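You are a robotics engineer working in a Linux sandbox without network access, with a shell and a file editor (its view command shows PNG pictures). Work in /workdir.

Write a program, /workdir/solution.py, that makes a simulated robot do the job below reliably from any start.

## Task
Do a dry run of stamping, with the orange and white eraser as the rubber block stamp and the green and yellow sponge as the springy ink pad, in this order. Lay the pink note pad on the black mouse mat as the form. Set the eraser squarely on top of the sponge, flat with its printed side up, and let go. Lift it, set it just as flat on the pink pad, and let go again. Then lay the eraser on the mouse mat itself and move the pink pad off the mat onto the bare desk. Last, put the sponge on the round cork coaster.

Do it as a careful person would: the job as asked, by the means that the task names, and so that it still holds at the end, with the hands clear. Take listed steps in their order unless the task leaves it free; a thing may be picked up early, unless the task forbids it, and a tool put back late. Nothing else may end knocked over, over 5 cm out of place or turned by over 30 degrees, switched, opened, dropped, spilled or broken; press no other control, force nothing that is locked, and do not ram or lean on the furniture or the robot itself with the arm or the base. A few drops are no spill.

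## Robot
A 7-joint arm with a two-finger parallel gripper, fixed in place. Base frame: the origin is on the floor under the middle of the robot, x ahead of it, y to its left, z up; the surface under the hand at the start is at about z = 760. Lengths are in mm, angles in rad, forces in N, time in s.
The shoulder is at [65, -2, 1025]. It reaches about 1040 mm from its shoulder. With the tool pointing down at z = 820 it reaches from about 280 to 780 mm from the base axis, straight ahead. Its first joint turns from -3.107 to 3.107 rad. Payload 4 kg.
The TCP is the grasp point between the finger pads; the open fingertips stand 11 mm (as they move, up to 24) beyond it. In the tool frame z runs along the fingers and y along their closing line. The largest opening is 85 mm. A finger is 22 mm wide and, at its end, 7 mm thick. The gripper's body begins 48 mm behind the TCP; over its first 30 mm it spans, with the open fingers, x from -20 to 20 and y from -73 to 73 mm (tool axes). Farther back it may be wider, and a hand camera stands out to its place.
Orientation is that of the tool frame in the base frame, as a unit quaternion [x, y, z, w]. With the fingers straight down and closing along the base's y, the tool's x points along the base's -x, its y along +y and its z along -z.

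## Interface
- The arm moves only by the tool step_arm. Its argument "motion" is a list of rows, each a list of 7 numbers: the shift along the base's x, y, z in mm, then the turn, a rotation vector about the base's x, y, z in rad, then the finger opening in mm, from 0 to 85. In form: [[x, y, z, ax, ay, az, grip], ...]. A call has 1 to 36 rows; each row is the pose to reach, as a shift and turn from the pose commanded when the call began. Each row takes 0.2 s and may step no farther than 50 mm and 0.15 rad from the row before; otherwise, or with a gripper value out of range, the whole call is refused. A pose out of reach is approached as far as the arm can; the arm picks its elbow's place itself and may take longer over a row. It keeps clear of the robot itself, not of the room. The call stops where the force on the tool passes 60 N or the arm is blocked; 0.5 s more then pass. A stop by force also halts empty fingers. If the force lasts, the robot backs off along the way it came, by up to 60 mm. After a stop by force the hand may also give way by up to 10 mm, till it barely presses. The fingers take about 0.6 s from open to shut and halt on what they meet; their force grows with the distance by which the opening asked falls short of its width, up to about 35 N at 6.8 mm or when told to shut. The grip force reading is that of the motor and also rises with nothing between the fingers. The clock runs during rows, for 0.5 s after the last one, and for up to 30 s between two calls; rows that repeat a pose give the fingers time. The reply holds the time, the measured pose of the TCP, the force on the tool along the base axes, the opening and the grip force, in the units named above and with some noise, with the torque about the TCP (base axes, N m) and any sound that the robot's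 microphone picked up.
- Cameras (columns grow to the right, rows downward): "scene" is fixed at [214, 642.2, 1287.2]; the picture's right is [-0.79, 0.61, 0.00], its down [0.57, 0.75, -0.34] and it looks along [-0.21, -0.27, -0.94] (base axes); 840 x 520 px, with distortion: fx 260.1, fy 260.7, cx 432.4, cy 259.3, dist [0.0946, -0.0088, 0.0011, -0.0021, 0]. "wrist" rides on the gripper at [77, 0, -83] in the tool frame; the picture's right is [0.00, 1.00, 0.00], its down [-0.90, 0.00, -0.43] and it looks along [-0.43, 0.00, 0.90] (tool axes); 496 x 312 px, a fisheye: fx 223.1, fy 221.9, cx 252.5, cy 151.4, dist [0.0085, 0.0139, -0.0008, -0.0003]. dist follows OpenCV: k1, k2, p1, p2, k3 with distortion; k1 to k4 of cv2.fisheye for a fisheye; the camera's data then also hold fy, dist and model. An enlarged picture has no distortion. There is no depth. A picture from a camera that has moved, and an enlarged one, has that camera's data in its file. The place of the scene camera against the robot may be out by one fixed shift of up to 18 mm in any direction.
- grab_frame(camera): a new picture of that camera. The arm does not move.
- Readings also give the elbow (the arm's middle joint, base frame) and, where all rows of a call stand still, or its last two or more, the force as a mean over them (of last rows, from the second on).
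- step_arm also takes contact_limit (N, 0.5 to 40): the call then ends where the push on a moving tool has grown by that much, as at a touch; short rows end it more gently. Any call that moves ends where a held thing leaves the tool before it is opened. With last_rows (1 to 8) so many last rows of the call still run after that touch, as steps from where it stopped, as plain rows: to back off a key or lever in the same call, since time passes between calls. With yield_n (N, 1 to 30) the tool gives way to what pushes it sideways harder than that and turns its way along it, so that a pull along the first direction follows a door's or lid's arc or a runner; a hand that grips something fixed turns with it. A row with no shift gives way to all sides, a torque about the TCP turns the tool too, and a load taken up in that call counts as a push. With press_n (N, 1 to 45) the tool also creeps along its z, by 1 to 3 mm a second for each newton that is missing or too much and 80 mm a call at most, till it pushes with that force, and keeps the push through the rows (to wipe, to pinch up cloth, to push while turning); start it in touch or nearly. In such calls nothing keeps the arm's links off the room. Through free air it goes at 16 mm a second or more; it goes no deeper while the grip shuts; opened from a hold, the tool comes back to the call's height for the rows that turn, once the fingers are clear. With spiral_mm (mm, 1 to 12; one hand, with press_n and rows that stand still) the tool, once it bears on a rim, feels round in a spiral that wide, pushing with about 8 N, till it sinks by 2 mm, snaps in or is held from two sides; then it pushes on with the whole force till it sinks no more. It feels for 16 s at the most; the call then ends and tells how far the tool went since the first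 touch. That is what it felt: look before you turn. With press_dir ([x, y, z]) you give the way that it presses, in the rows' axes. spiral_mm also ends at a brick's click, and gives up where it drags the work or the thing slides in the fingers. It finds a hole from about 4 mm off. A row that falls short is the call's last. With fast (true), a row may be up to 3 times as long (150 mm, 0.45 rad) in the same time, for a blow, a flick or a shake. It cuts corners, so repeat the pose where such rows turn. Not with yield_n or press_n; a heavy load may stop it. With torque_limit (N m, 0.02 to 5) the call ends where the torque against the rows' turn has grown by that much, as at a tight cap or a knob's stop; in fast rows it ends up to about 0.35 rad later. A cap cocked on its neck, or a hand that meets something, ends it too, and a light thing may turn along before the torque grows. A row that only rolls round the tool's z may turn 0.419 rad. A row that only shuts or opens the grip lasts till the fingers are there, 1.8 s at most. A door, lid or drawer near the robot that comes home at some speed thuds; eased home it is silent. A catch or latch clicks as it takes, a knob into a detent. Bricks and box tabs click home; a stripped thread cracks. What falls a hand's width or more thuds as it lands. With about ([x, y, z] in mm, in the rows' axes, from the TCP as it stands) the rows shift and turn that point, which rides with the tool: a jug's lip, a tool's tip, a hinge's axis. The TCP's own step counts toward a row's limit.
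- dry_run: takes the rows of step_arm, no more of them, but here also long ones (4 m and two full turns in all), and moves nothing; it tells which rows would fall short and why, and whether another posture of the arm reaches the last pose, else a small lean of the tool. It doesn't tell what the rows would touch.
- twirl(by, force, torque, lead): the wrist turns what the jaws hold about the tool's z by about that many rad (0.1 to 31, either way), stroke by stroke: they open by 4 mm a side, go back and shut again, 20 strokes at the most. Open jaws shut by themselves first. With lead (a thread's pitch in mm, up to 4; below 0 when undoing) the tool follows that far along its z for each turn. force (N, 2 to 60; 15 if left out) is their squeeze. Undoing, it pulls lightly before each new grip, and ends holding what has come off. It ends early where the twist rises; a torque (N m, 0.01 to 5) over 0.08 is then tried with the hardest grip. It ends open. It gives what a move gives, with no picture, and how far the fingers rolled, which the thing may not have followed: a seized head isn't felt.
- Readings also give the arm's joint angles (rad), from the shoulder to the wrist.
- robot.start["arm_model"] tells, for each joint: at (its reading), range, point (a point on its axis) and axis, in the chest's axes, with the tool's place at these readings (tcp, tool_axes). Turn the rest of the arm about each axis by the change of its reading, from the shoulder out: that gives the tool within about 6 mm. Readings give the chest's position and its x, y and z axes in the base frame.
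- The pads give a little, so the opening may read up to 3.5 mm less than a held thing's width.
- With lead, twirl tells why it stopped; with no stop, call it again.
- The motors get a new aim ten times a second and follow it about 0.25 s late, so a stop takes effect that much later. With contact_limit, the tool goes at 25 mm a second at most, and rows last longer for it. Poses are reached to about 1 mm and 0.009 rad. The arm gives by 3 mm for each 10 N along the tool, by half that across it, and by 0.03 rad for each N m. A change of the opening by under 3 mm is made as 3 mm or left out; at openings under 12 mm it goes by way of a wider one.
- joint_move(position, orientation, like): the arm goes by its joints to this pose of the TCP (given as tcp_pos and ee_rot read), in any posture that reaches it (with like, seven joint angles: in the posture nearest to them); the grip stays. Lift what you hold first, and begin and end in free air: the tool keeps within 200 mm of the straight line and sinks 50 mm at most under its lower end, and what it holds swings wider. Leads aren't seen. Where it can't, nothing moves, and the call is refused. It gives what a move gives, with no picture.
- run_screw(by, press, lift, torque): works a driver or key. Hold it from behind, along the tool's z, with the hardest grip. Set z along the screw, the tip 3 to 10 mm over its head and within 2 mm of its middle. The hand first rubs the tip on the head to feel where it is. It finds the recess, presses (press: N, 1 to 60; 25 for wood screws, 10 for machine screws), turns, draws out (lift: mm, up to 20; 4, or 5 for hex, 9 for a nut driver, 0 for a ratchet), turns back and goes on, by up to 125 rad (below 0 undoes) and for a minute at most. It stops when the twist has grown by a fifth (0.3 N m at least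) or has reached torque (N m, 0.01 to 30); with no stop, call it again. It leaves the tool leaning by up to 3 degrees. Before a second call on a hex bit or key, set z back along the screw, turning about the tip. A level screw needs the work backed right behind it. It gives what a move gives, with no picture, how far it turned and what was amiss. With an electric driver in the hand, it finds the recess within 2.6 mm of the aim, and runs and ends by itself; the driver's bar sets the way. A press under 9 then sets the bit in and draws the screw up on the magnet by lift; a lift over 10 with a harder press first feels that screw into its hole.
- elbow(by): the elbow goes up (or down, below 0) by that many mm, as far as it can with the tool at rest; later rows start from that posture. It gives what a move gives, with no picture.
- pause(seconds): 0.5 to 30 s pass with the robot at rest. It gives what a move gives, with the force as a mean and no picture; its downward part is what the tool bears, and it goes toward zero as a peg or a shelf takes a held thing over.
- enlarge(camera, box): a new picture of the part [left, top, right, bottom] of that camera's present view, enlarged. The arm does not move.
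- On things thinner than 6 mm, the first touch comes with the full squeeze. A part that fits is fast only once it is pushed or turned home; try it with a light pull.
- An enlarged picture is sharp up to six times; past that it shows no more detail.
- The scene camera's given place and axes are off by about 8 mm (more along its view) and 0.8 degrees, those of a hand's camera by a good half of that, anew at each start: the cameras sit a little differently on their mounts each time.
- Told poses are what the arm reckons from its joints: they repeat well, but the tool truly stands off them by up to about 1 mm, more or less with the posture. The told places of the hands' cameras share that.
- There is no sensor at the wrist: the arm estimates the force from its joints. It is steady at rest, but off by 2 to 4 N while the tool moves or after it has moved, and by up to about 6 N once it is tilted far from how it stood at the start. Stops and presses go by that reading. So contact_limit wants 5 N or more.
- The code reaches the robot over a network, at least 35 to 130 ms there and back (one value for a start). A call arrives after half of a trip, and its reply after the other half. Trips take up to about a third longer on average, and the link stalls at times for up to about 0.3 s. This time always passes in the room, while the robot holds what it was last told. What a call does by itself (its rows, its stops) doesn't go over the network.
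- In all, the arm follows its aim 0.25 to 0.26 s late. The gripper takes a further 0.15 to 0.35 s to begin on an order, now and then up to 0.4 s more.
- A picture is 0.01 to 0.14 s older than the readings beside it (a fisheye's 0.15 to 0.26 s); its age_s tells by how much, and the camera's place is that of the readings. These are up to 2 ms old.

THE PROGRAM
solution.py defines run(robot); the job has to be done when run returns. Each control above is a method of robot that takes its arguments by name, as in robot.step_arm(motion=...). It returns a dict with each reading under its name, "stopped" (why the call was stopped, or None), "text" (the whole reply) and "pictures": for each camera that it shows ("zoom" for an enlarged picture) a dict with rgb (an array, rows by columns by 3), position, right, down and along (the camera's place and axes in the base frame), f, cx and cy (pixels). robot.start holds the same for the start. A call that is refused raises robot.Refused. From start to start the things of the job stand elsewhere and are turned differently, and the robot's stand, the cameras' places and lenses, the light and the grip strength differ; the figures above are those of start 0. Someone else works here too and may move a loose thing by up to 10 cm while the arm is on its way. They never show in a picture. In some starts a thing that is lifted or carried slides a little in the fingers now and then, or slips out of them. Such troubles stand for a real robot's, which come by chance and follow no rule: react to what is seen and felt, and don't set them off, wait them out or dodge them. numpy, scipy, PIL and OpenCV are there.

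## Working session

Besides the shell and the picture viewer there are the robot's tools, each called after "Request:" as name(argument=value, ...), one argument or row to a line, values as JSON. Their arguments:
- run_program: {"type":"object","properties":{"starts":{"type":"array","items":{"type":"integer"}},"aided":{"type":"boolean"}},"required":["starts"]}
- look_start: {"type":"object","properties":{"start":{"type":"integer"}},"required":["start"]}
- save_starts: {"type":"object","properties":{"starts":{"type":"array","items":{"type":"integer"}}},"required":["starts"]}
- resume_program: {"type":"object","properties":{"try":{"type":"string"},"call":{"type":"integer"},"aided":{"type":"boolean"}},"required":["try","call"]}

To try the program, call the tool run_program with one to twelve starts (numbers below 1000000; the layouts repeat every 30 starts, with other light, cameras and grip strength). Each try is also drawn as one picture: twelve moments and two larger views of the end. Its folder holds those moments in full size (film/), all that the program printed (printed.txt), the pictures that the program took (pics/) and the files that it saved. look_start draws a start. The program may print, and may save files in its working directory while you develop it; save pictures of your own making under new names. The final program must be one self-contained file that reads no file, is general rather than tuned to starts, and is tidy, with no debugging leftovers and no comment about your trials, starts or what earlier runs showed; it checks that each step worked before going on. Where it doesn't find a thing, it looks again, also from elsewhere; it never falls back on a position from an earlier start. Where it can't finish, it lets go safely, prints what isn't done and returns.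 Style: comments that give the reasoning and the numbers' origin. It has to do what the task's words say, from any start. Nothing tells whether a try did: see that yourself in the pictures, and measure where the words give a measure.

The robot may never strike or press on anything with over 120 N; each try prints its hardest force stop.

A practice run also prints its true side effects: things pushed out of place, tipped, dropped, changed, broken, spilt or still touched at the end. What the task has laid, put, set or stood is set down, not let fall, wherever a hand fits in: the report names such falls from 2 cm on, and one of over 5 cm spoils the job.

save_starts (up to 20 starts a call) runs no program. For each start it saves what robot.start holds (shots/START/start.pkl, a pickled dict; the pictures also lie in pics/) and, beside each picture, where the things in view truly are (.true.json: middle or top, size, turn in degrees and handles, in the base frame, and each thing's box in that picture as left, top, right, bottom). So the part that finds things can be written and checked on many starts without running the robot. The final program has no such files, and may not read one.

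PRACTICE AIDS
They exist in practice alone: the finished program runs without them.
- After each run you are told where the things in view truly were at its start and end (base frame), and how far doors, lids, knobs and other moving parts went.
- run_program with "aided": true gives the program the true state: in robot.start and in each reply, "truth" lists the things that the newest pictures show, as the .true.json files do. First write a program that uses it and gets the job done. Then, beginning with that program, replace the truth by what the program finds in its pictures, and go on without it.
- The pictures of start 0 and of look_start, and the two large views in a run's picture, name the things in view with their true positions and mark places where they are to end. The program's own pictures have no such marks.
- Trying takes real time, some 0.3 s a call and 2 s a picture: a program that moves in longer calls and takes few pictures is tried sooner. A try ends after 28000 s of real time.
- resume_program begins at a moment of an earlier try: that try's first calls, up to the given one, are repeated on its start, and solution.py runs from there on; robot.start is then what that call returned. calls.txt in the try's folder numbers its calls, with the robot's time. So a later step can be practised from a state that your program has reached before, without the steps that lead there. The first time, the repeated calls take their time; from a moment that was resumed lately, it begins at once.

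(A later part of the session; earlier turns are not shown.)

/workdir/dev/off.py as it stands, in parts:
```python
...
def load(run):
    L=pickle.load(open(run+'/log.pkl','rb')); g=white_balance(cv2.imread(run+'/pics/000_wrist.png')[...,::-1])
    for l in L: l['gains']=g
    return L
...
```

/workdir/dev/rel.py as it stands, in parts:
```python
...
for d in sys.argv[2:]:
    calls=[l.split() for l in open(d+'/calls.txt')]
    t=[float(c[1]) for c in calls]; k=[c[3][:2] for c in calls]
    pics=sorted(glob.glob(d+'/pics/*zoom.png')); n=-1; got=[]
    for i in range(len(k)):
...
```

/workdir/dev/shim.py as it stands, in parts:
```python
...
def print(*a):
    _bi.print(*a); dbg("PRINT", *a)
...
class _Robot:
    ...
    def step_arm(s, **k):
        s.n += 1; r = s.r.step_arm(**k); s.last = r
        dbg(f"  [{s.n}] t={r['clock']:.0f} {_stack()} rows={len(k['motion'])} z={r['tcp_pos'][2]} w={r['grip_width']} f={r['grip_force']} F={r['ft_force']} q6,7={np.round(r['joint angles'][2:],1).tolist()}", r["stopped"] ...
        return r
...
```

View /workdir/dev/v.png

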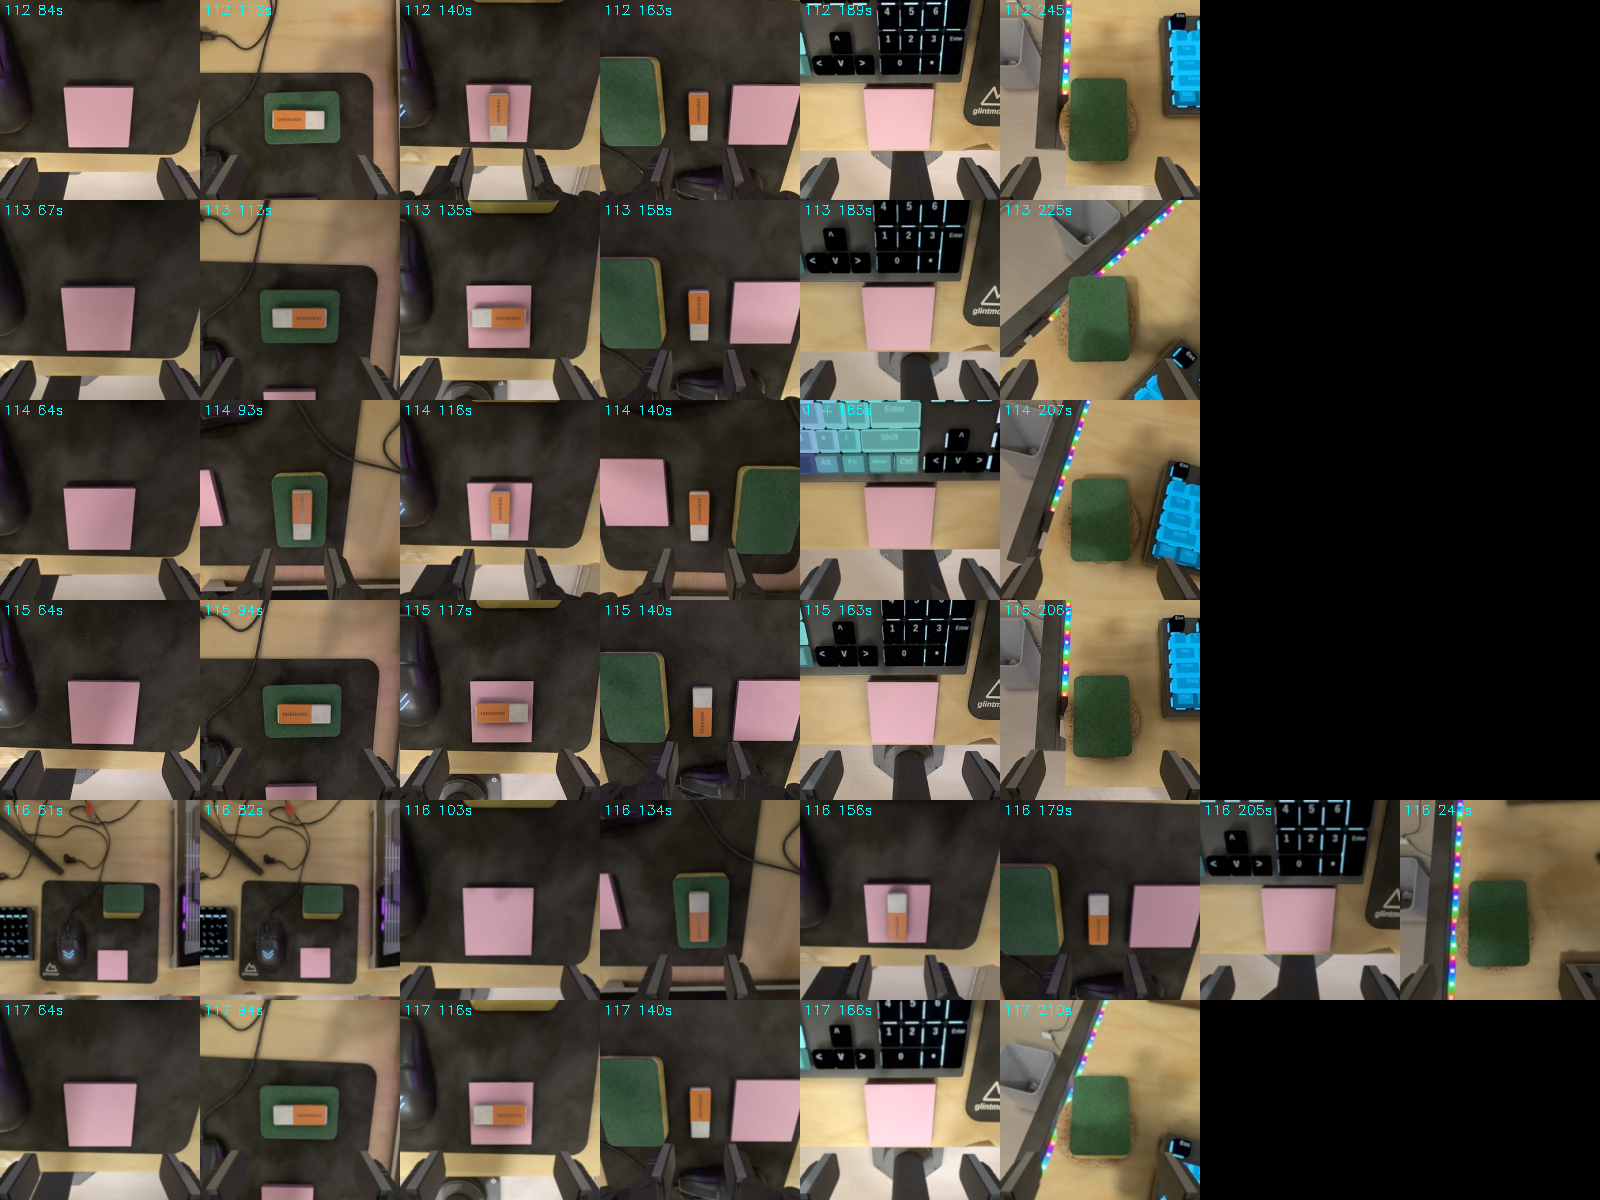

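View /workdir/dev/v2.png

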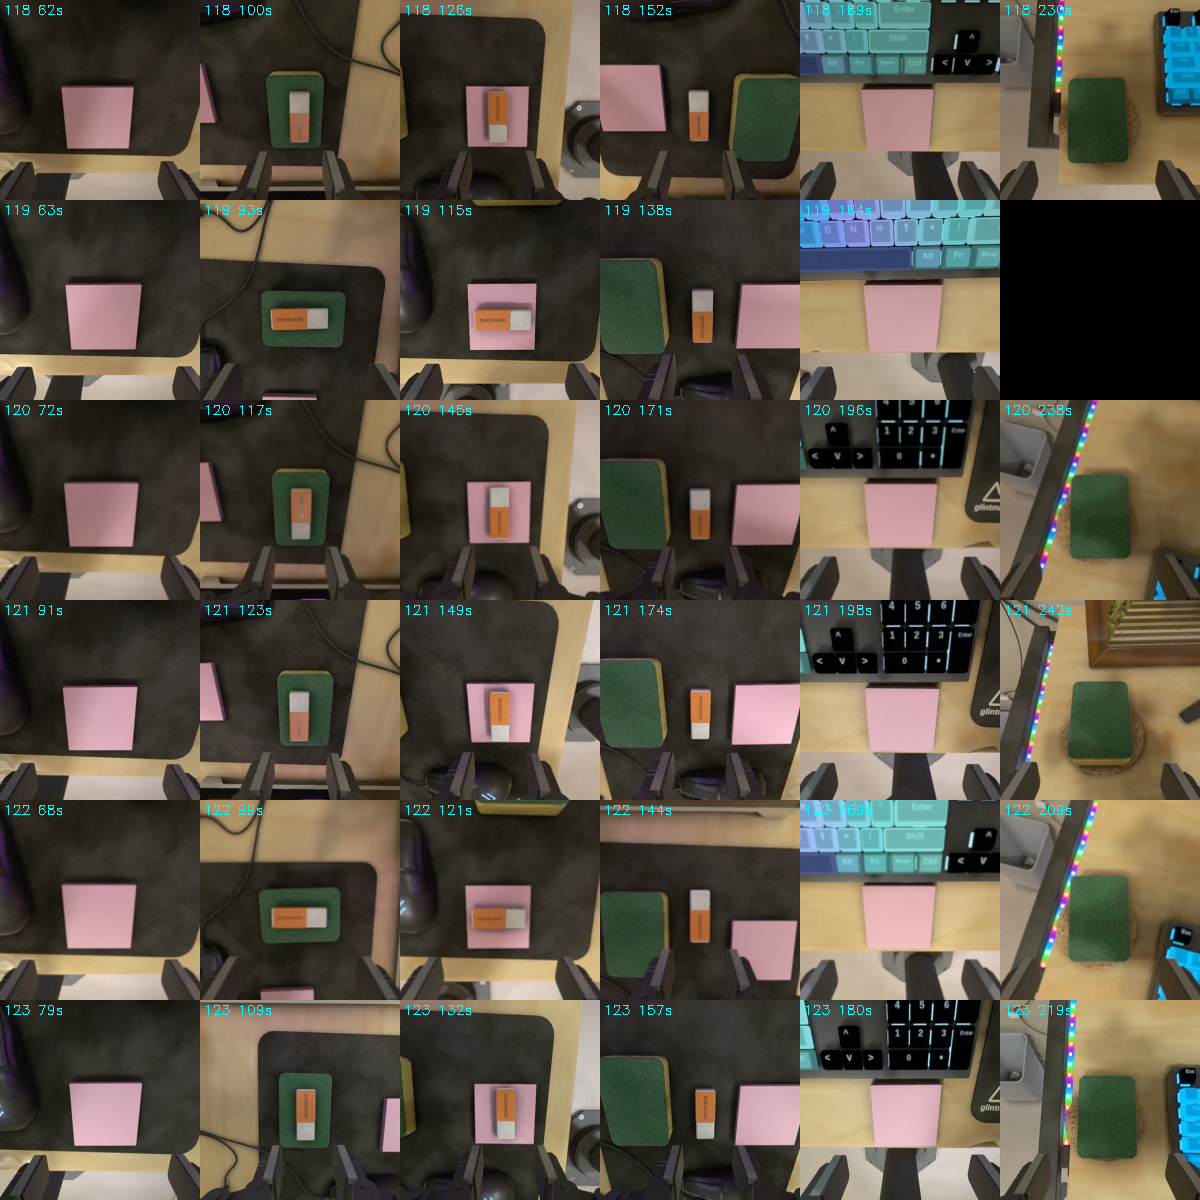

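```bash
cd /workdir; ls runs/018_start112/film; python3 - <<'EOF'
import glob, cv2, json, numpy as np
def tiles(s, lo, hi):
    d=f'runs/018_start{s}'
    t=[float(l.split()[1]) for l in open(d+'/calls.txt') if 'enlarge' in l]
    out=[]
    for ti,p in zip(t,sorted(glob.glob(d+'/pics/*zoom.png'))):
        if lo<=ti<=hi:
            if s==112 and ti>190: print(ti,json.load(open(p[:-3]+'json')))
            im=cv2.imread(p); sc=240/max(im.shape[:2]); im=cv2.resize(im,None,fx=sc,fy=sc,interpolation=cv2.INTER_AREA)
            c=np.zeros((240,240,3),np.uint8); c[:im.shape[0],:im.shape[1]]=im[:240,:240]
            c=(255*(c/255.)**0.75).astype(np.uint8)
            cv2.putText(c,f"{s} {ti:.0f}s",(3,14),0,0.45,(255,255,0),1); out.append(c)
    return (out+[np.zeros((240,240,3),np.uint8)]*5)[:5]
cv2.imwrite('dev/v.png',np.vstack([np.hstack(tiles(*a)) for a in [(119,198,225),(112,190,220),(112,50,80),(121,55,85),(123,50,75)]]))
EOF
```

```text
00_0s.png
01_18s.png
02_36s.png
03_56s.png
04_74s.png
05_94s.png
06_113s.png
07_135s.png
08_160s.png
09_189s.png
10_224s.png
11_254s.png
192.5 {'position': [444.2, 369.8, 1059.8], 'right': [0.0106, -0.9999, -0.0004], 'down': [-0.9999, -0.0106, 0.006], 'along': [-0.006, 0.0003, -1.0], 'f': 189.5, 'cx': 247.8, 'cy': 329.9, 'age_s': 0.215}
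195.1 {'position': [476.9, 499.7, 989.7], 'right': [0.7641, -0.6451, -0.0034], 'down': [-0.6451, -0.7641, -0.0005], 'along': [-0.0023, 0.0027, -1.0], 'f': 299.8, 'cx': 247.8, 'cy': 245.2, 'age_s': 0.228}
206.7 {'position': [476.0, 509.2, 990.0], 'right': [0.7718, -0.6359, 0.0022], 'down': [-0.6359, -0.7718, 0.0014], 'along': [0.0008, -0.0024, -1.0], 'f': 299.8, 'cx': 247.8, 'cy': 245.2, 'age_s': 0.216}
211.7 {'position': [638.4, -252.5, 992.8], 'right': [-0.4014, -0.916, -0.0023], 'down': [-0.9159, 0.4014, -0.0038], 'along': [0.0044, 0.0006, -1.0], 'f': 299.8, 'cx': 247.8, 'cy': 245.2, 'age_s': 0.207}
218.4 {'position': [640.3, -262.8, 949.5], 'right': [-1.0, -0.0007, 0.0023], 'down': [-0.0011, 0.9862, -0.1657], 'along': [-0.0022, -0.1657, -0.9862], 'f': 299.8, 'cx': 247.8, 'cy': 245.2, 'age_s': 0.221}
```

View /workdir/dev/v.png

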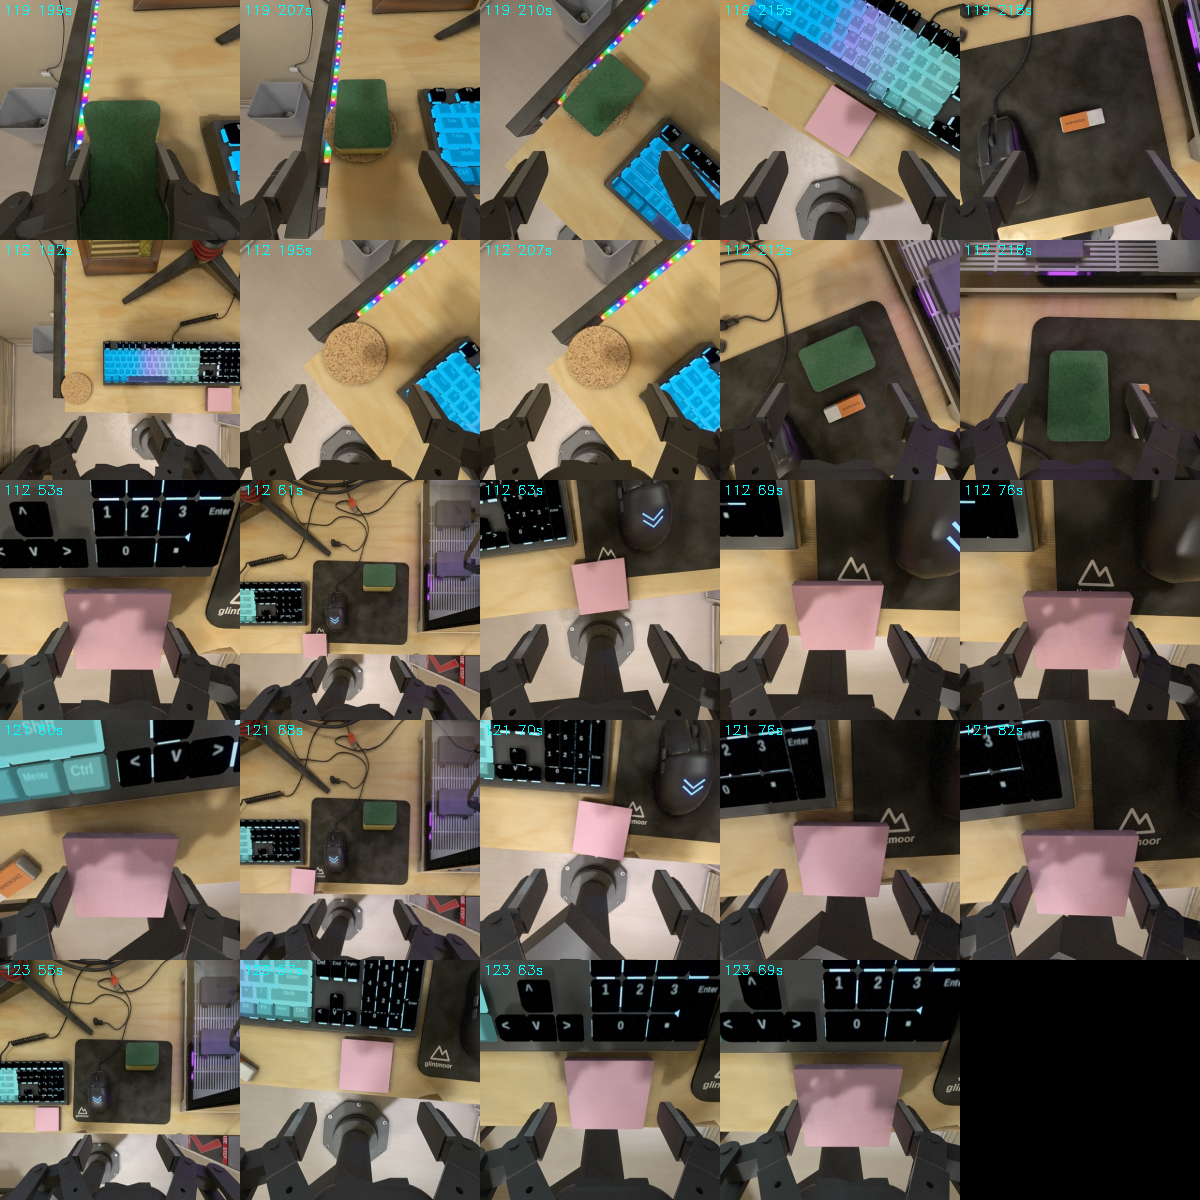

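```bash
cd /workdir; cp solution.py dev/final_017.py; cat > solution.py <<'EOF'
def run(robot):
    print(robot.start["text"][:700])
    print("at rest", robot.pause(seconds=1)["ft_force"])
    robot.grab_frame(camera="scene"); robot.grab_frame(camera="wrist")
    for dz in (10, 10, -10, -10, -5, -5):
        robot.step_arm(motion=[[0, 0, dz, 0, 0, 0, 82]])
        r = robot.pause(seconds=0.5)
        print(dz, r["tcp_pos"], r["ft_force"], r["wrist_torque"])
EOF
```

```text
(no output)
```

Request:
resume_program(
  try="018_start112",
  call=123,
)

```text
start 112: the program ran to its end; ended at 215 s after 15 calls; force stops 0; side effects: none; picture: runs/019_start112/film.png
truly, at the start (base frame, mm): sticky notes middle [445.0, 50.0, 765.0], turned -90.0 degrees; mouse mat middle [571.0, -193.0, 761.0], turned -91.0 degrees; eraser middle [428.0, 311.0, 766.0], turned 34.0 degrees; sponge middle [640.0, -250.0, 779.0]; plywood desk top [700.0, -50.0, 760.0], turned -90.0 degrees; coaster middle [478.0, 510.0, 763.0], turned -96.0 degrees; computer glass door middle [699.0, -381.0, 996.0], turned to 0.0 degrees (shut 0.0, open 48.0); right mouse button middle [568.0, -131.0, 789.0], slid to -0.0 (shut 0.0, open 1.0); computer mouse middle [535.0, -119.0, 783.0], turned -90.0 degrees; left mouse button middle [566.0, -101.0, 789.0], slid to -0.0 (shut 0.0, open 1.0); monitor power button middle [765.0, -134.0, 945.0], slid to -0.0 (shut 0.0, open 2.0); number pad enter key middle [520.0, -3.0, 786.0], slid to -0.0 (shut 0.0, open 4.0); intake fan middle [565.0, -560.0, 865.0], turned to -0.0 degrees (shut 0.0, open 360.0); number pad plus key middle [558.0, -3.0, 788.0], slid to -0.0 (shut 0.0, open 4.0); number pad minus key middle [586.0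, -2.0, 790.0], slid to -0.0 (shut 0.0, open 4.0); number pad dot key middle [510.0, 16.0, 785.0], slid to -0.0 (shut 0.0, open 4.0)
truly, at the end (base frame, mm): sticky notes middle [447.0, 46.0, 765.0], turned -90.0 degrees; mouse mat middle [572.0, -193.0, 761.0], turned -91.0 degrees; eraser middle [565.0, -231.0, 769.0], turned 90.0 degrees; sponge middle [640.0, -251.0, 779.0]; plywood desk top [700.0, -50.0, 760.0], turned -90.0 degrees; coaster middle [478.0, 510.0, 763.0], turned -96.0 degrees; right mouse button middle [568.0, -131.0, 789.0], slid to -0.0 (shut 0.0, open 1.0); left mouse button middle [566.0, -101.0, 789.0], slid to -0.0 (shut 0.0, open 1.0); computer mouse middle [535.0, -119.0, 783.0], turned -90.0 degrees; monitor power button middle [765.0, -134.0, 945.0], slid to -0.0 (shut 0.0, open 2.0); clip microphone middle [762.0, -112.0, 769.0], turned -90.0 degrees; lock key middle [610.0, -2.0, 791.0], slid to -0.0 (shut 0.0, open 4.0); number pad minus key middle [586.0, -2.0, 790.0], slid to -0.0 (shut 0.0, open 4.0); computer glass door middle [699.0, -381.0, 996.0], turned to 0.0 degrees (shut 0.0, open 48.0); number pad plus key middle [558.0, -3.0, 788.0], slid to -0.0 (shut 0.0, open 4.0); microphone cord middle [826.0, -103.0, 762.0]
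truly, parts that move: computer glass door turns from 0 (shut) to 48 (open) degrees: 0 at the start, 0 to 0 on the way, 0 at the end; right mouse button slides from 0 (shut) to 1 (open) mm: -0 at the start, -0 to -0 on the way, -0 at the end; left mouse button slides from 0 (shut) to 1 (open) mm: -0 at the start, -0 to -0 on the way, -0 at the end; monitor power button slides from 0 (shut) to 2 (open) mm: -0 at the start, -0 to -0 on the way, -0 at the end; number pad enter key slides from 0 (shut) to 4 (open) mm: -0 at the start, -0 to -0 on the way, -0 at the end; intake fan turns from 0 (shut) to 360 (open) degrees: -0 at the start, -0 to -0 on the way, -0 at the end; number pad plus key slides from 0 (shut) to 4 (open) mm: -0 at the start, -0 to -0 on the way, -0 at the end; number pad minus key slides from 0 (shut) to 4 (open) mm: -0 at the start, -0 to -0 on the way, -0 at the end
clock: 202.1
tcp_pos: [638.9, -212.2, 860.2]
ee_rot: [0.675, -0.673, 0.214, 0.212]
ft_force: [-0.2, 0.3, -2.3]
wrist_torque: [-0.5, 0.08, 0.31]
grip_width: 82.1
grip_force: 0.1
joint angles: [0.194, 0.908, 0.494, 1.328, 0.286, 0.911, -1.625]
elbow: [389.0, 58.0, 1281.1]
joints allow a turn about the tool's z of: [2.269, -5.236]
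chest position: [0.1, -0.2, 1024.6]
chest axes: [[1.0, 0.0, 0.0], [0.0, 1.0, 0.0], [0.0, 0.0, 1.0]]
stopped in row 6: the force on the tool changed by as much as was asked; the commanded pose now lies on the row's line, as far along as the tool got
at rest [-0.2, 0.2, -2.3]
10 [638.3, -211.8, 869.9] [-1.0, 0.3, -2.6] [-0.37, -0.2, 0.22]
10 [638.4, -212.1, 879.9] [0.1, -0.2, -3.4] [-0.54, -0.02, 0.3]
-10 [638.8, -212.1, 870.5] [-1.1, -0.2, -2.2] [-0.44, -0.13, 0.27]
-10 [638.2, -212.0, 860.2] [-0.4, 0.5, -2.1] [-0.45, 0.05, 0.19]
-5 [638.4, -212.1, 855.2] [-0.9, -1.0, -1.5] [-0.17, 0.01, 0.27]
-5 [638.5, -212.1, 850.2] [-0.7, 0.0, -0.9] [-0.16, 0.15, 0.4]
```

```bash
cd /workdir; cp dev/final_017.py solution.py; md5sum solution.py
```

```text
863ca102602b0825df9a27dd6efbe46f  solution.py
```

Request:
run_program(
  starts=[124,125,126,127,128,129],
)

```text
start 124: the program ran to its end; ended at 220 s after 127 calls; force stops 0; side effects: none; picture: runs/020_start124/film.png
truly, at the start (base frame, mm): sticky notes middle [279.0, 421.0, 765.0], turned -45.0 degrees; mouse mat middle [540.0, 339.0, 761.0], turned -46.0 degrees; eraser middle [191.0, 502.0, 766.0], turned -45.0 degrees; sponge middle [629.0, 347.0, 779.0]; plywood desk top [530.0, 531.0, 760.0], turned -45.0 degrees; coaster middle [95.0, 872.0, 763.0], turned 148.0 degrees; back thumb button middle [435.0, 382.0, 784.0], slid to -0.0 (shut 0.0, open 1.0); computer mouse middle [462.0, 365.0, 783.0], turned -45.0 degrees; forward thumb button middle [446.0, 394.0, 784.0], slid to -0.0 (shut 0.0, open 1.0); right mouse button middle [494.0, 380.0, 789.0], slid to -0.0 (shut 0.0, open 1.0); left mouse button middle [471.0, 400.0, 789.0], slid to -0.0 (shut 0.0, open 1.0);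 scroll wheel middle [483.0, 390.0, 786.0], turned to -0.0 degrees (shut 0.0, open 360.0); number pad enter key middle [369.0, 436.0, 786.0], slid to -0.0 (shut 0.0, open 4.0); number pad dot key middle [349.0, 443.0, 785.0], slid to -0.0 (shut 0.0, open 4.0); number pad three key middle [362.0, 456.0, 786.0], slid to -0.0 (shut 0.0, open 4.0); number pad plus key middle [396.0, 464.0, 788.0], slid to -0.0 (shut 0.0, open 4.0)
truly, at the end (base frame, mm): sticky notes middle [285.0, 416.0, 765.0], turned -45.0 degrees; mouse mat middle [540.0, 339.0, 761.0], turned -46.0 degrees; eraser middle [564.0, 303.0, 769.0], turned 135.0 degrees; sponge middle [101.0, 874.0, 782.0]; plywood desk top [530.0, 531.0, 760.0], turned -45.0 degrees; coaster middle [95.0, 871.0, 763.0], turned 148.0 degrees; right mouse button middle [494.0, 380.0, 789.0], slid to -0.0 (shut 0.0, open 1.0); computer mouse middle [462.0, 365.0, 783.0], turned -45.0 degrees; scroll wheel middle [483.0, 390.0, 786.0], turned to -0.0 degrees (shut 0.0, open 360.0); left mouse button middle [471.0, 400.0, 789.0], slid to -0.0 (shut 0.0, open 1.0); back thumb button middle [436.0, 382.0, 784.0], slid to -0.0 (shut 0.0, open 1.0); forward thumb button middle [446.0, 394.0, 784.0], slid to -0.0 (shut 0.0, open 1.0); number pad enter key middle [369.0, 436.0, 786.0], slid to -0.0 (shut 0.0, open 4.0); number pad plus key middle [396.0, 464.0, 788.0], slid to -0.0 (shut 0.0, open 4.0); number pad minus key middle [416.0, 484.0, 790.0], slid to -0.0 (shut 0.0, open 4.0); computer glass door middle [764.0, 296.0, 996.0], turned to 0.0 degrees (shut 0.0, open 48.0)
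truly, parts that move: back thumb button slides from 0 (shut) to 1 (open) mm: -0 at the start, -0 to -0 on the way, -0 at the end; forward thumb button slides from 0 (shut) to 1 (open) mm: -0 at the start, -0 to -0 on the way, -0 at the end; right mouse button slides from 0 (shut) to 1 (open) mm: -0 at the start, -0 to -0 on the way, -0 at the end; left mouse button slides from 0 (shut) to 1 (open) mm: -0 at the start, -0 to -0 on the way, -0 at the end; scroll wheel turns from 0 (shut) to 360 (open) degrees: -0 at the start, -0 to -0 on the way, -0 at the end; number pad enter key slides from 0 (shut) to 4 (open) mm: -0 at the start, -0 to -0 on the way, -0 at the end; number pad dot key slides from 0 (shut) to 4 (open) mm: -0 at the start, -0 to -0 on the way, -0 at the end; number pad three key slides from 0 (shut) to 4 (open) mm: -0 at the start, -0 to -0 on the way, -0 at the end
Done.

start 125: the program ran to its end; ended at 217 s after 127 calls; force stops 0; side effects: none; picture: runs/020_start125/film.png
truly, at the start (base frame, mm): sticky notes middle [385.0, 244.0, 765.0], turned -45.0 degrees; mouse mat middle [646.0, 162.0, 761.0], turned -46.0 degrees; eraser middle [282.0, 323.0, 766.0], turned -158.0 degrees; sponge middle [735.0, 170.0, 779.0]; plywood desk top [636.0, 354.0, 760.0], turned -45.0 degrees; coaster middle [216.0, 716.0, 763.0], turned -136.0 degrees; second ctrl key middle [365.0, 354.0, 785.0], slid to -0.0 (shut 0.0, open 4.0); menu key middle [348.0, 371.0, 785.0], slid to -0.0 (shut 0.0, open 4.0); left key middle [384.0, 336.0, 785.0], slid to -0.0 (shut 0.0, open 4.0); fn key middle [331.0, 388.0, 785.0], slid to -0.0 (shut 0.0, open 4.0); down key middle [397.0, 323.0, 785.0], slid to -0.0 (shut 0.0, open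 4.0); second shift key middle [368.0, 378.0, 786.0], slid to -0.0 (shut 0.0, open 4.0); second alt key middle [314.0, 404.0, 785.0], slid to -0.0 (shut 0.0, open 4.0); right key middle [411.0, 309.0, 785.0], slid to -0.0 (shut 0.0, open 4.0); slash key middle [343.0, 403.0, 786.0], slid to -0.0 (shut 0.0, open 4.0); up key middle [411.0, 336.0, 786.0], slid to -0.0 (shut 0.0, open 4.0)
truly, at the end (base frame, mm): sticky notes middle [392.0, 241.0, 765.0], turned -45.0 degrees; mouse mat middle [646.0, 162.0, 761.0], turned -46.0 degrees; eraser middle [662.0, 144.0, 769.0], turned 136.0 degrees; sponge middle [223.0, 718.0, 782.0]; plywood desk top [636.0, 354.0, 760.0], turned -45.0 degrees; coaster middle [216.0, 716.0, 763.0], turned -136.0 degrees; right mouse button middle [600.0, 203.0, 789.0], slid to -0.0 (shut 0.0, open 1.0); scroll wheel middle [589.0, 213.0, 786.0], turned to -0.0 degrees (shut 0.0, open 360.0); computer mouse middle [568.0, 188.0, 783.0], turned -45.0 degrees; left mouse button middle [578.0, 223.0, 789.0], slid to -0.0 (shut 0.0, open 1.0); back thumb button middle [542.0, 205.0, 784.0], slid to -0.0 (shut 0.0, open 1.0); forward thumb button middle [552.0, 217.0, 784.0], slid to -0.0 (shut 0.0, open 1.0); number pad plus key middle [502.0, 287.0, 788.0], slid to -0.0 (shut 0.0, open 4.0); number pad enter key middle [476.0, 259.0, 786.0], slid to -0.0 (shut 0.0, open 4.0); number pad minus key middle [522.0, 307.0, 790.0], slid to -0.0 (shut 0.0, open 4.0); lock key middle [539.0, 324.0, 791.0], slid to -0.0 (shut 0.0, open 4.0)
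truly, parts that move: second ctrl key slides from 0 (shut) to 4 (open) mm: -0 at the start, -0 to -0 on the way, -0 at the end; menu key slides from 0 (shut) to 4 (open) mm: -0 at the start, -0 to -0 on the way, -0 at the end; left key slides from 0 (shut) to 4 (open) mm: -0 at the start, -0 to -0 on the way, -0 at the end; fn key slides from 0 (shut) to 4 (open) mm: -0 at the start, -0 to -0 on the way, -0 at the end; down key slides from 0 (shut) to 4 (open) mm: -0 at the start, -0 to -0 on the way, -0 at the end; second shift key slides from 0 (shut) to 4 (open) mm: -0 at the start, -0 to -0 on the way, -0 at the end; second alt key slides from 0 (shut) to 4 (open) mm: -0 at the start, -0 to -0 on the way, -0 at the end; right key slides from 0 (shut) to 4 (open) mm: -0 at the start, -0 to -0 on the way, -0 at the end
Done.

start 126: the program ran to its end; ended at 224 s after 133 calls; force stops 0; side effects: sponge doesn't lie flat; picture: runs/020_start126/film.png
truly, at the start (base frame, mm): sticky notes middle [350.0, 421.0, 765.0], turned -45.0 degrees; mouse mat middle [611.0, 339.0, 761.0], turned -46.0 degrees; eraser middle [81.0, 656.0, 766.0], turned -53.0 degrees; sponge middle [700.0, 346.0, 779.0]; plywood desk top [601.0, 530.0, 760.0], turned -45.0 degrees; coaster middle [95.0, 781.0, 763.0], turned -45.0 degrees; number pad zero key middle [400.0, 463.0, 785.0], slid to -0.0 (shut 0.0, open 4.0); number pad dot key middle [420.0, 443.0, 785.0], slid to -0.0 (shut 0.0, open 4.0); right key middle [376.0, 486.0, 785.0], slid to -0.0 (shut 0.0, open 4.0); down key middle [362.0, 499.0, 785.0], slid to -0.0 (shut 0.0, open 4.0); number pad enter key middle [440.0, 436.0, 786.0], slid to -0.0 (shut 0.0, open 4.0); left key middle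 [349.0, 513.0, 785.0], slid to -0.0 (shut 0.0, open 4.0); number pad two key middle [420.0, 470.0, 786.0], slid to -0.0 (shut 0.0, open 4.0); number pad one key middle [406.0, 483.0, 786.0], slid to -0.0 (shut 0.0, open 4.0); number pad three key middle [433.0, 456.0, 786.0], slid to -0.0 (shut 0.0, open 4.0); up key middle [375.0, 513.0, 786.0], slid to -0.0 (shut 0.0, open 4.0)
truly, at the end (base frame, mm): sticky notes middle [44.0, 729.0, 769.0], turned -46.0 degrees; mouse mat middle [611.0, 339.0, 761.0], turned -46.0 degrees; eraser middle [634.0, 305.0, 769.0], turned -45.0 degrees; sponge middle [108.0, 785.0, 787.0]; plywood desk top [601.0, 530.0, 760.0], turned -45.0 degrees; coaster middle [95.0, 781.0, 763.0], turned -45.0 degrees; right mouse button middle [565.0, 380.0, 789.0], slid to -0.0 (shut 0.0, open 1.0); computer mouse middle [533.0, 364.0, 783.0], turned -45.0 degrees; scroll wheel middle [554.0, 390.0, 786.0], turned to -0.0 degrees (shut 0.0, open 360.0); left mouse button middle [542.0, 400.0, 789.0], slid to -0.0 (shut 0.0, open 1.0); forward thumb button middle [517.0, 394.0, 784.0], slid to -0.0 (shut 0.0, open 1.0); number pad enter key middle [440.0, 436.0, 786.0], slid to -0.0 (shut 0.0, open 4.0); number pad plus key middle [467.0, 463.0, 788.0], slid to -0.0 (shut 0.0, open 4.0); number pad minus key middle [487.0, 484.0, 790.0], slid to -0.0 (shut 0.0, open 4.0); lock key middle [504.0, 501.0, 791.0], slid to -0.0 (shut 0.0, open 4.0); computer glass door middle [834.0, 295.0, 996.0], turned to 0.0 degrees (shut 0.0, open 48.0)
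truly, parts that move: number pad zero key slides from 0 (shut) to 4 (open) mm: -0 at the start, -0 to -0 on the way, -0 at the end; number pad dot key slides from 0 (shut) to 4 (open) mm: -0 at the start, -0 to -0 on the way, -0 at the end; right key slides from 0 (shut) to 4 (open) mm: -0 at the start, -0 to -0 on the way, -0 at the end; down key slides from 0 (shut) to 4 (open) mm: -0 at the start, -0 to -0 on the way, -0 at the end; number pad enter key slides from 0 (shut) to 4 (open) mm: -0 at the start, -0 to -0 on the way, -0 at the end; left key slides from 0 (shut) to 4 (open) mm: -0 at the start, -0 to -0 on the way, -0 at the end; number pad two key slides from 0 (shut) to 4 (open) mm: -0 at the start, -0 to -0 on the way, -0 at the end; number pad one key slides from 0 (shut) to 4 (open) mm: -0 at the start, -0 to -0 on the way, -0 at the end
Done.

start 127: the program ran to its end; ended at 239 s after 135 calls; force stops 0; side effects: none; picture: runs/020_start127/film.png
truly, at the start (base frame, mm): sticky notes middle [279.0, 421.0, 765.0], turned -45.0 degrees; mouse mat middle [540.0, 339.0, 761.0], turned -46.0 degrees; eraser middle [41.0, 655.0, 766.0], turned -130.0 degrees; sponge middle [629.0, 346.0, 779.0]; plywood desk top [530.0, 530.0, 760.0], turned -45.0 degrees; coaster middle [60.0, 839.0, 763.0], turned 64.0 degrees; space key middle [157.0, 631.0, 785.0], slid to -0.0 (shut 0.0, open 4.0); alt key middle [106.0, 681.0, 785.0], slid to -0.0 (shut 0.0, open 4.0); sys key middle [89.0, 698.0, 785.0], slid to -0.0 (shut 0.0, open 4.0); second alt key middle [208.0, 581.0, 785.0], slid to -0.0 (shut 0.0, open 4.0); ctrl key middle [72.0, 715.0, 785.0], slid to -0.0 (shut 0.0, open 4.0); v key middle [155.0, 660.0, 786.0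], slid to -0.0 (shut 0.0, open 4.0); b key middle [169.0, 646.0, 786.0], slid to -0.0 (shut 0.0, open 4.0); fn key middle [225.0, 564.0, 785.0], slid to -0.0 (shut 0.0, open 4.0); c key middle [142.0, 673.0, 786.0], slid to -0.0 (shut 0.0, open 4.0); n key middle [182.0, 633.0, 786.0], slid to -0.0 (shut 0.0, open 4.0)
truly, at the end (base frame, mm): sticky notes middle [-19.0, 741.0, 765.0], turned 45.0 degrees; mouse mat middle [540.0, 339.0, 761.0], turned -46.0 degrees; eraser middle [565.0, 308.0, 769.0], turned 134.0 degrees; sponge middle [64.0, 843.0, 782.0]; plywood desk top [530.0, 530.0, 760.0], turned -45.0 degrees; coaster middle [60.0, 839.0, 763.0], turned 63.0 degrees; right mouse button middle [494.0, 380.0, 789.0], slid to -0.0 (shut 0.0, open 1.0); scroll wheel middle [483.0, 390.0, 786.0], turned to -0.0 degrees (shut 0.0, open 360.0); computer mouse middle [462.0, 364.0, 783.0], turned -45.0 degrees; left mouse button middle [471.0, 400.0, 789.0], slid to -0.0 (shut 0.0, open 1.0); back thumb button middle [436.0, 382.0, 784.0], slid to -0.0 (shut 0.0, open 1.0); forward thumb button middle [446.0, 394.0, 784.0], slid to -0.0 (shut 0.0, open 1.0); number pad plus key middle [396.0, 463.0, 788.0], slid to -0.0 (shut 0.0, open 4.0); number pad enter key middle [369.0, 436.0, 786.0], slid to -0.0 (shut 0.0, open 4.0); number pad minus key middle [416.0, 484.0, 790.0], slid to -0.0 (shut 0.0, open 4.0); lock key middle [433.0, 501.0, 791.0], slid to -0.0 (shut 0.0, open 4.0)
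truly, parts that move: space key slides from 0 (shut) to 4 (open) mm: -0 at the start, -0 to -0 on the way, -0 at the end; alt key slides from 0 (shut) to 4 (open) mm: -0 at the start, -0 to -0 on the way, -0 at the end; sys key slides from 0 (shut) to 4 (open) mm: -0 at the start, -0 to -0 on the way, -0 at the end; second alt key slides from 0 (shut) to 4 (open) mm: -0 at the start, -0 to -0 on the way, -0 at the end; ctrl key slides from 0 (shut) to 4 (open) mm: -0 at the start, -0 to -0 on the way, -0 at the end; v key slides from 0 (shut) to 4 (open) mm: -0 at the start, -0 to -0 on the way, -0 at the end; b key slides from 0 (shut) to 4 (open) mm: -0 at the start, -0 to -0 on the way, -0 at the end; fn key slides from 0 (shut) to 4 (open) mm: -0 at the start, -0 to -0 on the way, -0 at the end
Mishap: the eraser is no longer where it was
Done.

start 128: the program ran to its end; ended at 216 s after 129 calls; force stops 0; side effects: none; picture: runs/020_start128/film.png
truly, at the start (base frame, mm): sticky notes middle [350.0, 350.0, 765.0], turned -45.0 degrees; mouse mat middle [611.0, 268.0, 761.0], turned -46.0 degrees; eraser middle [178.0, 513.0, 766.0], turned 48.0 degrees; sponge middle [700.0, 276.0, 779.0]; plywood desk top [601.0, 460.0, 760.0], turned -45.0 degrees; coaster middle [127.0, 762.0, 763.0], turned -53.0 degrees; number pad enter key middle [440.0, 366.0, 786.0], slid to -0.0 (shut 0.0, open 4.0); number pad dot key middle [420.0, 372.0, 785.0], slid to -0.0 (shut 0.0, open 4.0); number pad three key middle [433.0, 386.0, 786.0], slid to -0.0 (shut 0.0, open 4.0); number pad zero key middle [399.0, 392.0, 785.0], slid to -0.0 (shut 0.0, open 4.0); computer mouse middle [533.0, 294.0, 783.0], turned -45.0 degrees; number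 pad two key middle [420.0, 399.0, 786.0], slid to -0.0 (shut 0.0, open 4.0); number pad plus key middle [467.0, 393.0, 788.0], slid to -0.0 (shut 0.0, open 4.0); number pad six key middle [446.0, 399.0, 787.0], slid to -0.0 (shut 0.0, open 4.0); left mouse button middle [542.0, 329.0, 789.0], slid to -0.0 (shut 0.0, open 1.0); number pad five key middle [433.0, 413.0, 787.0], slid to -0.0 (shut 0.0, open 4.0)
truly, at the end (base frame, mm): sticky notes middle [354.0, 347.0, 765.0], turned -44.0 degrees; mouse mat middle [611.0, 268.0, 761.0], turned -46.0 degrees; eraser middle [632.0, 236.0, 769.0], turned -45.0 degrees; sponge middle [132.0, 760.0, 782.0]; plywood desk top [601.0, 460.0, 760.0], turned -45.0 degrees; coaster middle [127.0, 762.0, 763.0], turned -53.0 degrees; right mouse button middle [565.0, 309.0, 789.0], slid to -0.0 (shut 0.0, open 1.0); scroll wheel middle [553.0, 319.0, 786.0], turned to -0.0 degrees (shut 0.0, open 360.0); computer mouse middle [533.0, 294.0, 783.0], turned -45.0 degrees; left mouse button middle [542.0, 329.0, 789.0], slid to -0.0 (shut 0.0, open 1.0); forward thumb button middle [517.0, 323.0, 784.0], slid to -0.0 (shut 0.0, open 1.0); number pad enter key middle [440.0, 366.0, 786.0], slid to -0.0 (shut 0.0, open 4.0); number pad plus key middle [467.0, 393.0, 788.0], slid to -0.0 (shut 0.0, open 4.0); number pad minus key middle [487.0, 413.0, 790.0], slid to -0.0 (shut 0.0, open 4.0); lock key middle [504.0, 430.0, 791.0], slid to -0.0 (shut 0.0, open 4.0); monitor power button middle [706.0, 447.0, 945.0], slid to -0.0 (shut 0.0, open 2.0)
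truly, parts that move: number pad enter key slides from 0 (shut) to 4 (open) mm: -0 at the start, -0 to -0 on the way, -0 at the end; number pad dot key slides from 0 (shut) to 4 (open) mm: -0 at the start, -0 to -0 on the way, -0 at the end; number pad three key slides from 0 (shut) to 4 (open) mm: -0 at the start, -0 to -0 on the way, -0 at the end; number pad zero key slides from 0 (shut) to 4 (open) mm: -0 at the start, -0 to -0 on the way, -0 at the end; number pad two key slides from 0 (shut) to 4 (open) mm: -0 at the start, -0 to -0 on the way, -0 at the end; number pad plus key slides from 0 (shut) to 4 (open) mm: -0 at the start, -0 to -0 on the way, -0 at the end; number pad six key slides from 0 (shut) to 4 (open) mm: -0 at the start, -0 to -0 on the way, -0 at the end; left mouse button slides from 0 (shut) to 1 (open) mm: -0 at the start, -0 to -0 on the way, -0 at the end
Done.

start 129: the program ran to its end; ended at 221 s after 127 calls; force stops 0; side effects: none; picture: runs/020_start129/film.png
truly, at the start (base frame, mm): sticky notes middle [291.0, 320.0, 765.0], turned -50.0 degrees; mouse mat middle [576.0, 233.0, 761.0], turned -46.0 degrees; eraser middle [207.0, 404.0, 766.0], turned 140.0 degrees; sponge middle [665.0, 240.0, 779.0]; plywood desk top [566.0, 424.0, 760.0], turned -45.0 degrees; coaster middle [60.0, 675.0, 763.0], turned -45.0 degrees; second alt key middle [243.0, 475.0, 785.0], slid to -0.0 (shut 0.0, open 4.0); fn key middle [260.0, 458.0, 785.0], slid to -0.0 (shut 0.0, open 4.0); menu key middle [277.0, 442.0, 785.0], slid to -0.0 (shut 0.0, open 4.0); dot key middle [259.0, 487.0, 786.0], slid to -0.0 (shut 0.0, open 4.0); slash key middle [272.0, 474.0, 786.0], slid to -0.0 (shut 0.0, open 4.0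); comma key middle [245.0, 500.0, 786.0], slid to -0.0 (shut 0.0, open 4.0); second ctrl key middle [294.0, 425.0, 785.0], slid to -0.0 (shut 0.0, open 4.0); m key middle [231.0, 514.0, 786.0], slid to -0.0 (shut 0.0, open 4.0); second shift key middle [298.0, 449.0, 786.0], slid to -0.0 (shut 0.0, open 4.0); semicolon key middle [279.0, 494.0, 787.0], slid to -0.0 (shut 0.0, open 4.0)
truly, at the end (base frame, mm): sticky notes middle [242.0, 389.0, 765.0], turned -45.0 degrees; mouse mat middle [576.0, 233.0, 761.0], turned -46.0 degrees; eraser middle [603.0, 195.0, 769.0], turned -45.0 degrees; sponge middle [60.0, 678.0, 782.0]; plywood desk top [566.0, 424.0, 760.0], turned -45.0 degrees; coaster middle [60.0, 675.0, 763.0], turned -45.0 degrees; right mouse button middle [530.0, 274.0, 789.0], slid to -0.0 (shut 0.0, open 1.0); scroll wheel middle [518.0, 284.0, 786.0], turned to -0.0 degrees (shut 0.0, open 360.0); computer mouse middle [498.0, 258.0, 783.0], turned -45.0 degrees; left mouse button middle [507.0, 294.0, 789.0], slid to -0.0 (shut 0.0, open 1.0); forward thumb button middle [482.0, 288.0, 784.0], slid to -0.0 (shut 0.0, open 1.0); number pad enter key middle [405.0, 330.0, 786.0], slid to -0.0 (shut 0.0, open 4.0); number pad plus key middle [432.0, 357.0, 788.0], slid to -0.0 (shut 0.0, open 4.0); number pad minus key middle [452.0, 378.0, 790.0], slid to -0.0 (shut 0.0, open 4.0); lock key middle [468.0, 395.0, 791.0], slid to -0.0 (shut 0.0, open 4.0); computer glass door middle [799.0, 189.0, 996.0], turned to 0.0 degrees (shut 0.0, open 48.0)
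truly, parts that move: second alt key slides from 0 (shut) to 4 (open) mm: -0 at the start, -0 to -0 on the way, -0 at the end; fn key slides from 0 (shut) to 4 (open) mm: -0 at the start, -0 to -0 on the way, -0 at the end; menu key slides from 0 (shut) to 4 (open) mm: -0 at the start, -0 to -0 on the way, -0 at the end; dot key slides from 0 (shut) to 4 (open) mm: -0 at the start, -0 to -0 on the way, -0 at the end; slash key slides from 0 (shut) to 4 (open) mm: -0 at the start, -0 to -0 on the way, -0 at the end; comma key slides from 0 (shut) to 4 (open) mm: -0 at the start, -0 to -0 on the way, -0 at the end; second ctrl key slides from 0 (shut) to 4 (open) mm: -0 at the start, -0 to -0 on the way, -0 at the end; m key slides from 0 (shut) to 4 (open) mm: -0 at the start, -0 to -0 on the way, -0 at the end
Done.
```

```bash
cd /workdir; python3 - <<'EOF'
import glob, cv2, json, numpy as np
def tiles(s, lo, hi):
    d=f'runs/020_start{s}'
    t=[float(l.split()[1]) for l in open(d+'/calls.txt') if 'enlarge' in l]
    out=[]
    for ti,p in zip(t,sorted(glob.glob(d+'/pics/*zoom.png'))):
        if lo<=ti<=hi:
            im=cv2.imread(p); sc=300/max(im.shape[:2]); im=cv2.resize(im,None,fx=sc,fy=sc,interpolation=cv2.INTER_AREA)
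            c=np.zeros((300,300,3),np.uint8); c[:im.shape[0],:im.shape[1]]=im[:300,:300]
            cv2.putText(c,f"{s} {ti:.0f}s",(3,14),0,0.45,(255,255,0),1); out.append(c)
    return (out+[np.zeros((300,300,3),np.uint8)]*4)[:4]
cv2.imwrite('dev/v.png',np.vstack([np.hstack(tiles(*a)) for a in [(126,160,190),(126,205,225),(127,180,205)]]))
EOF
```

```text
(no output)
```

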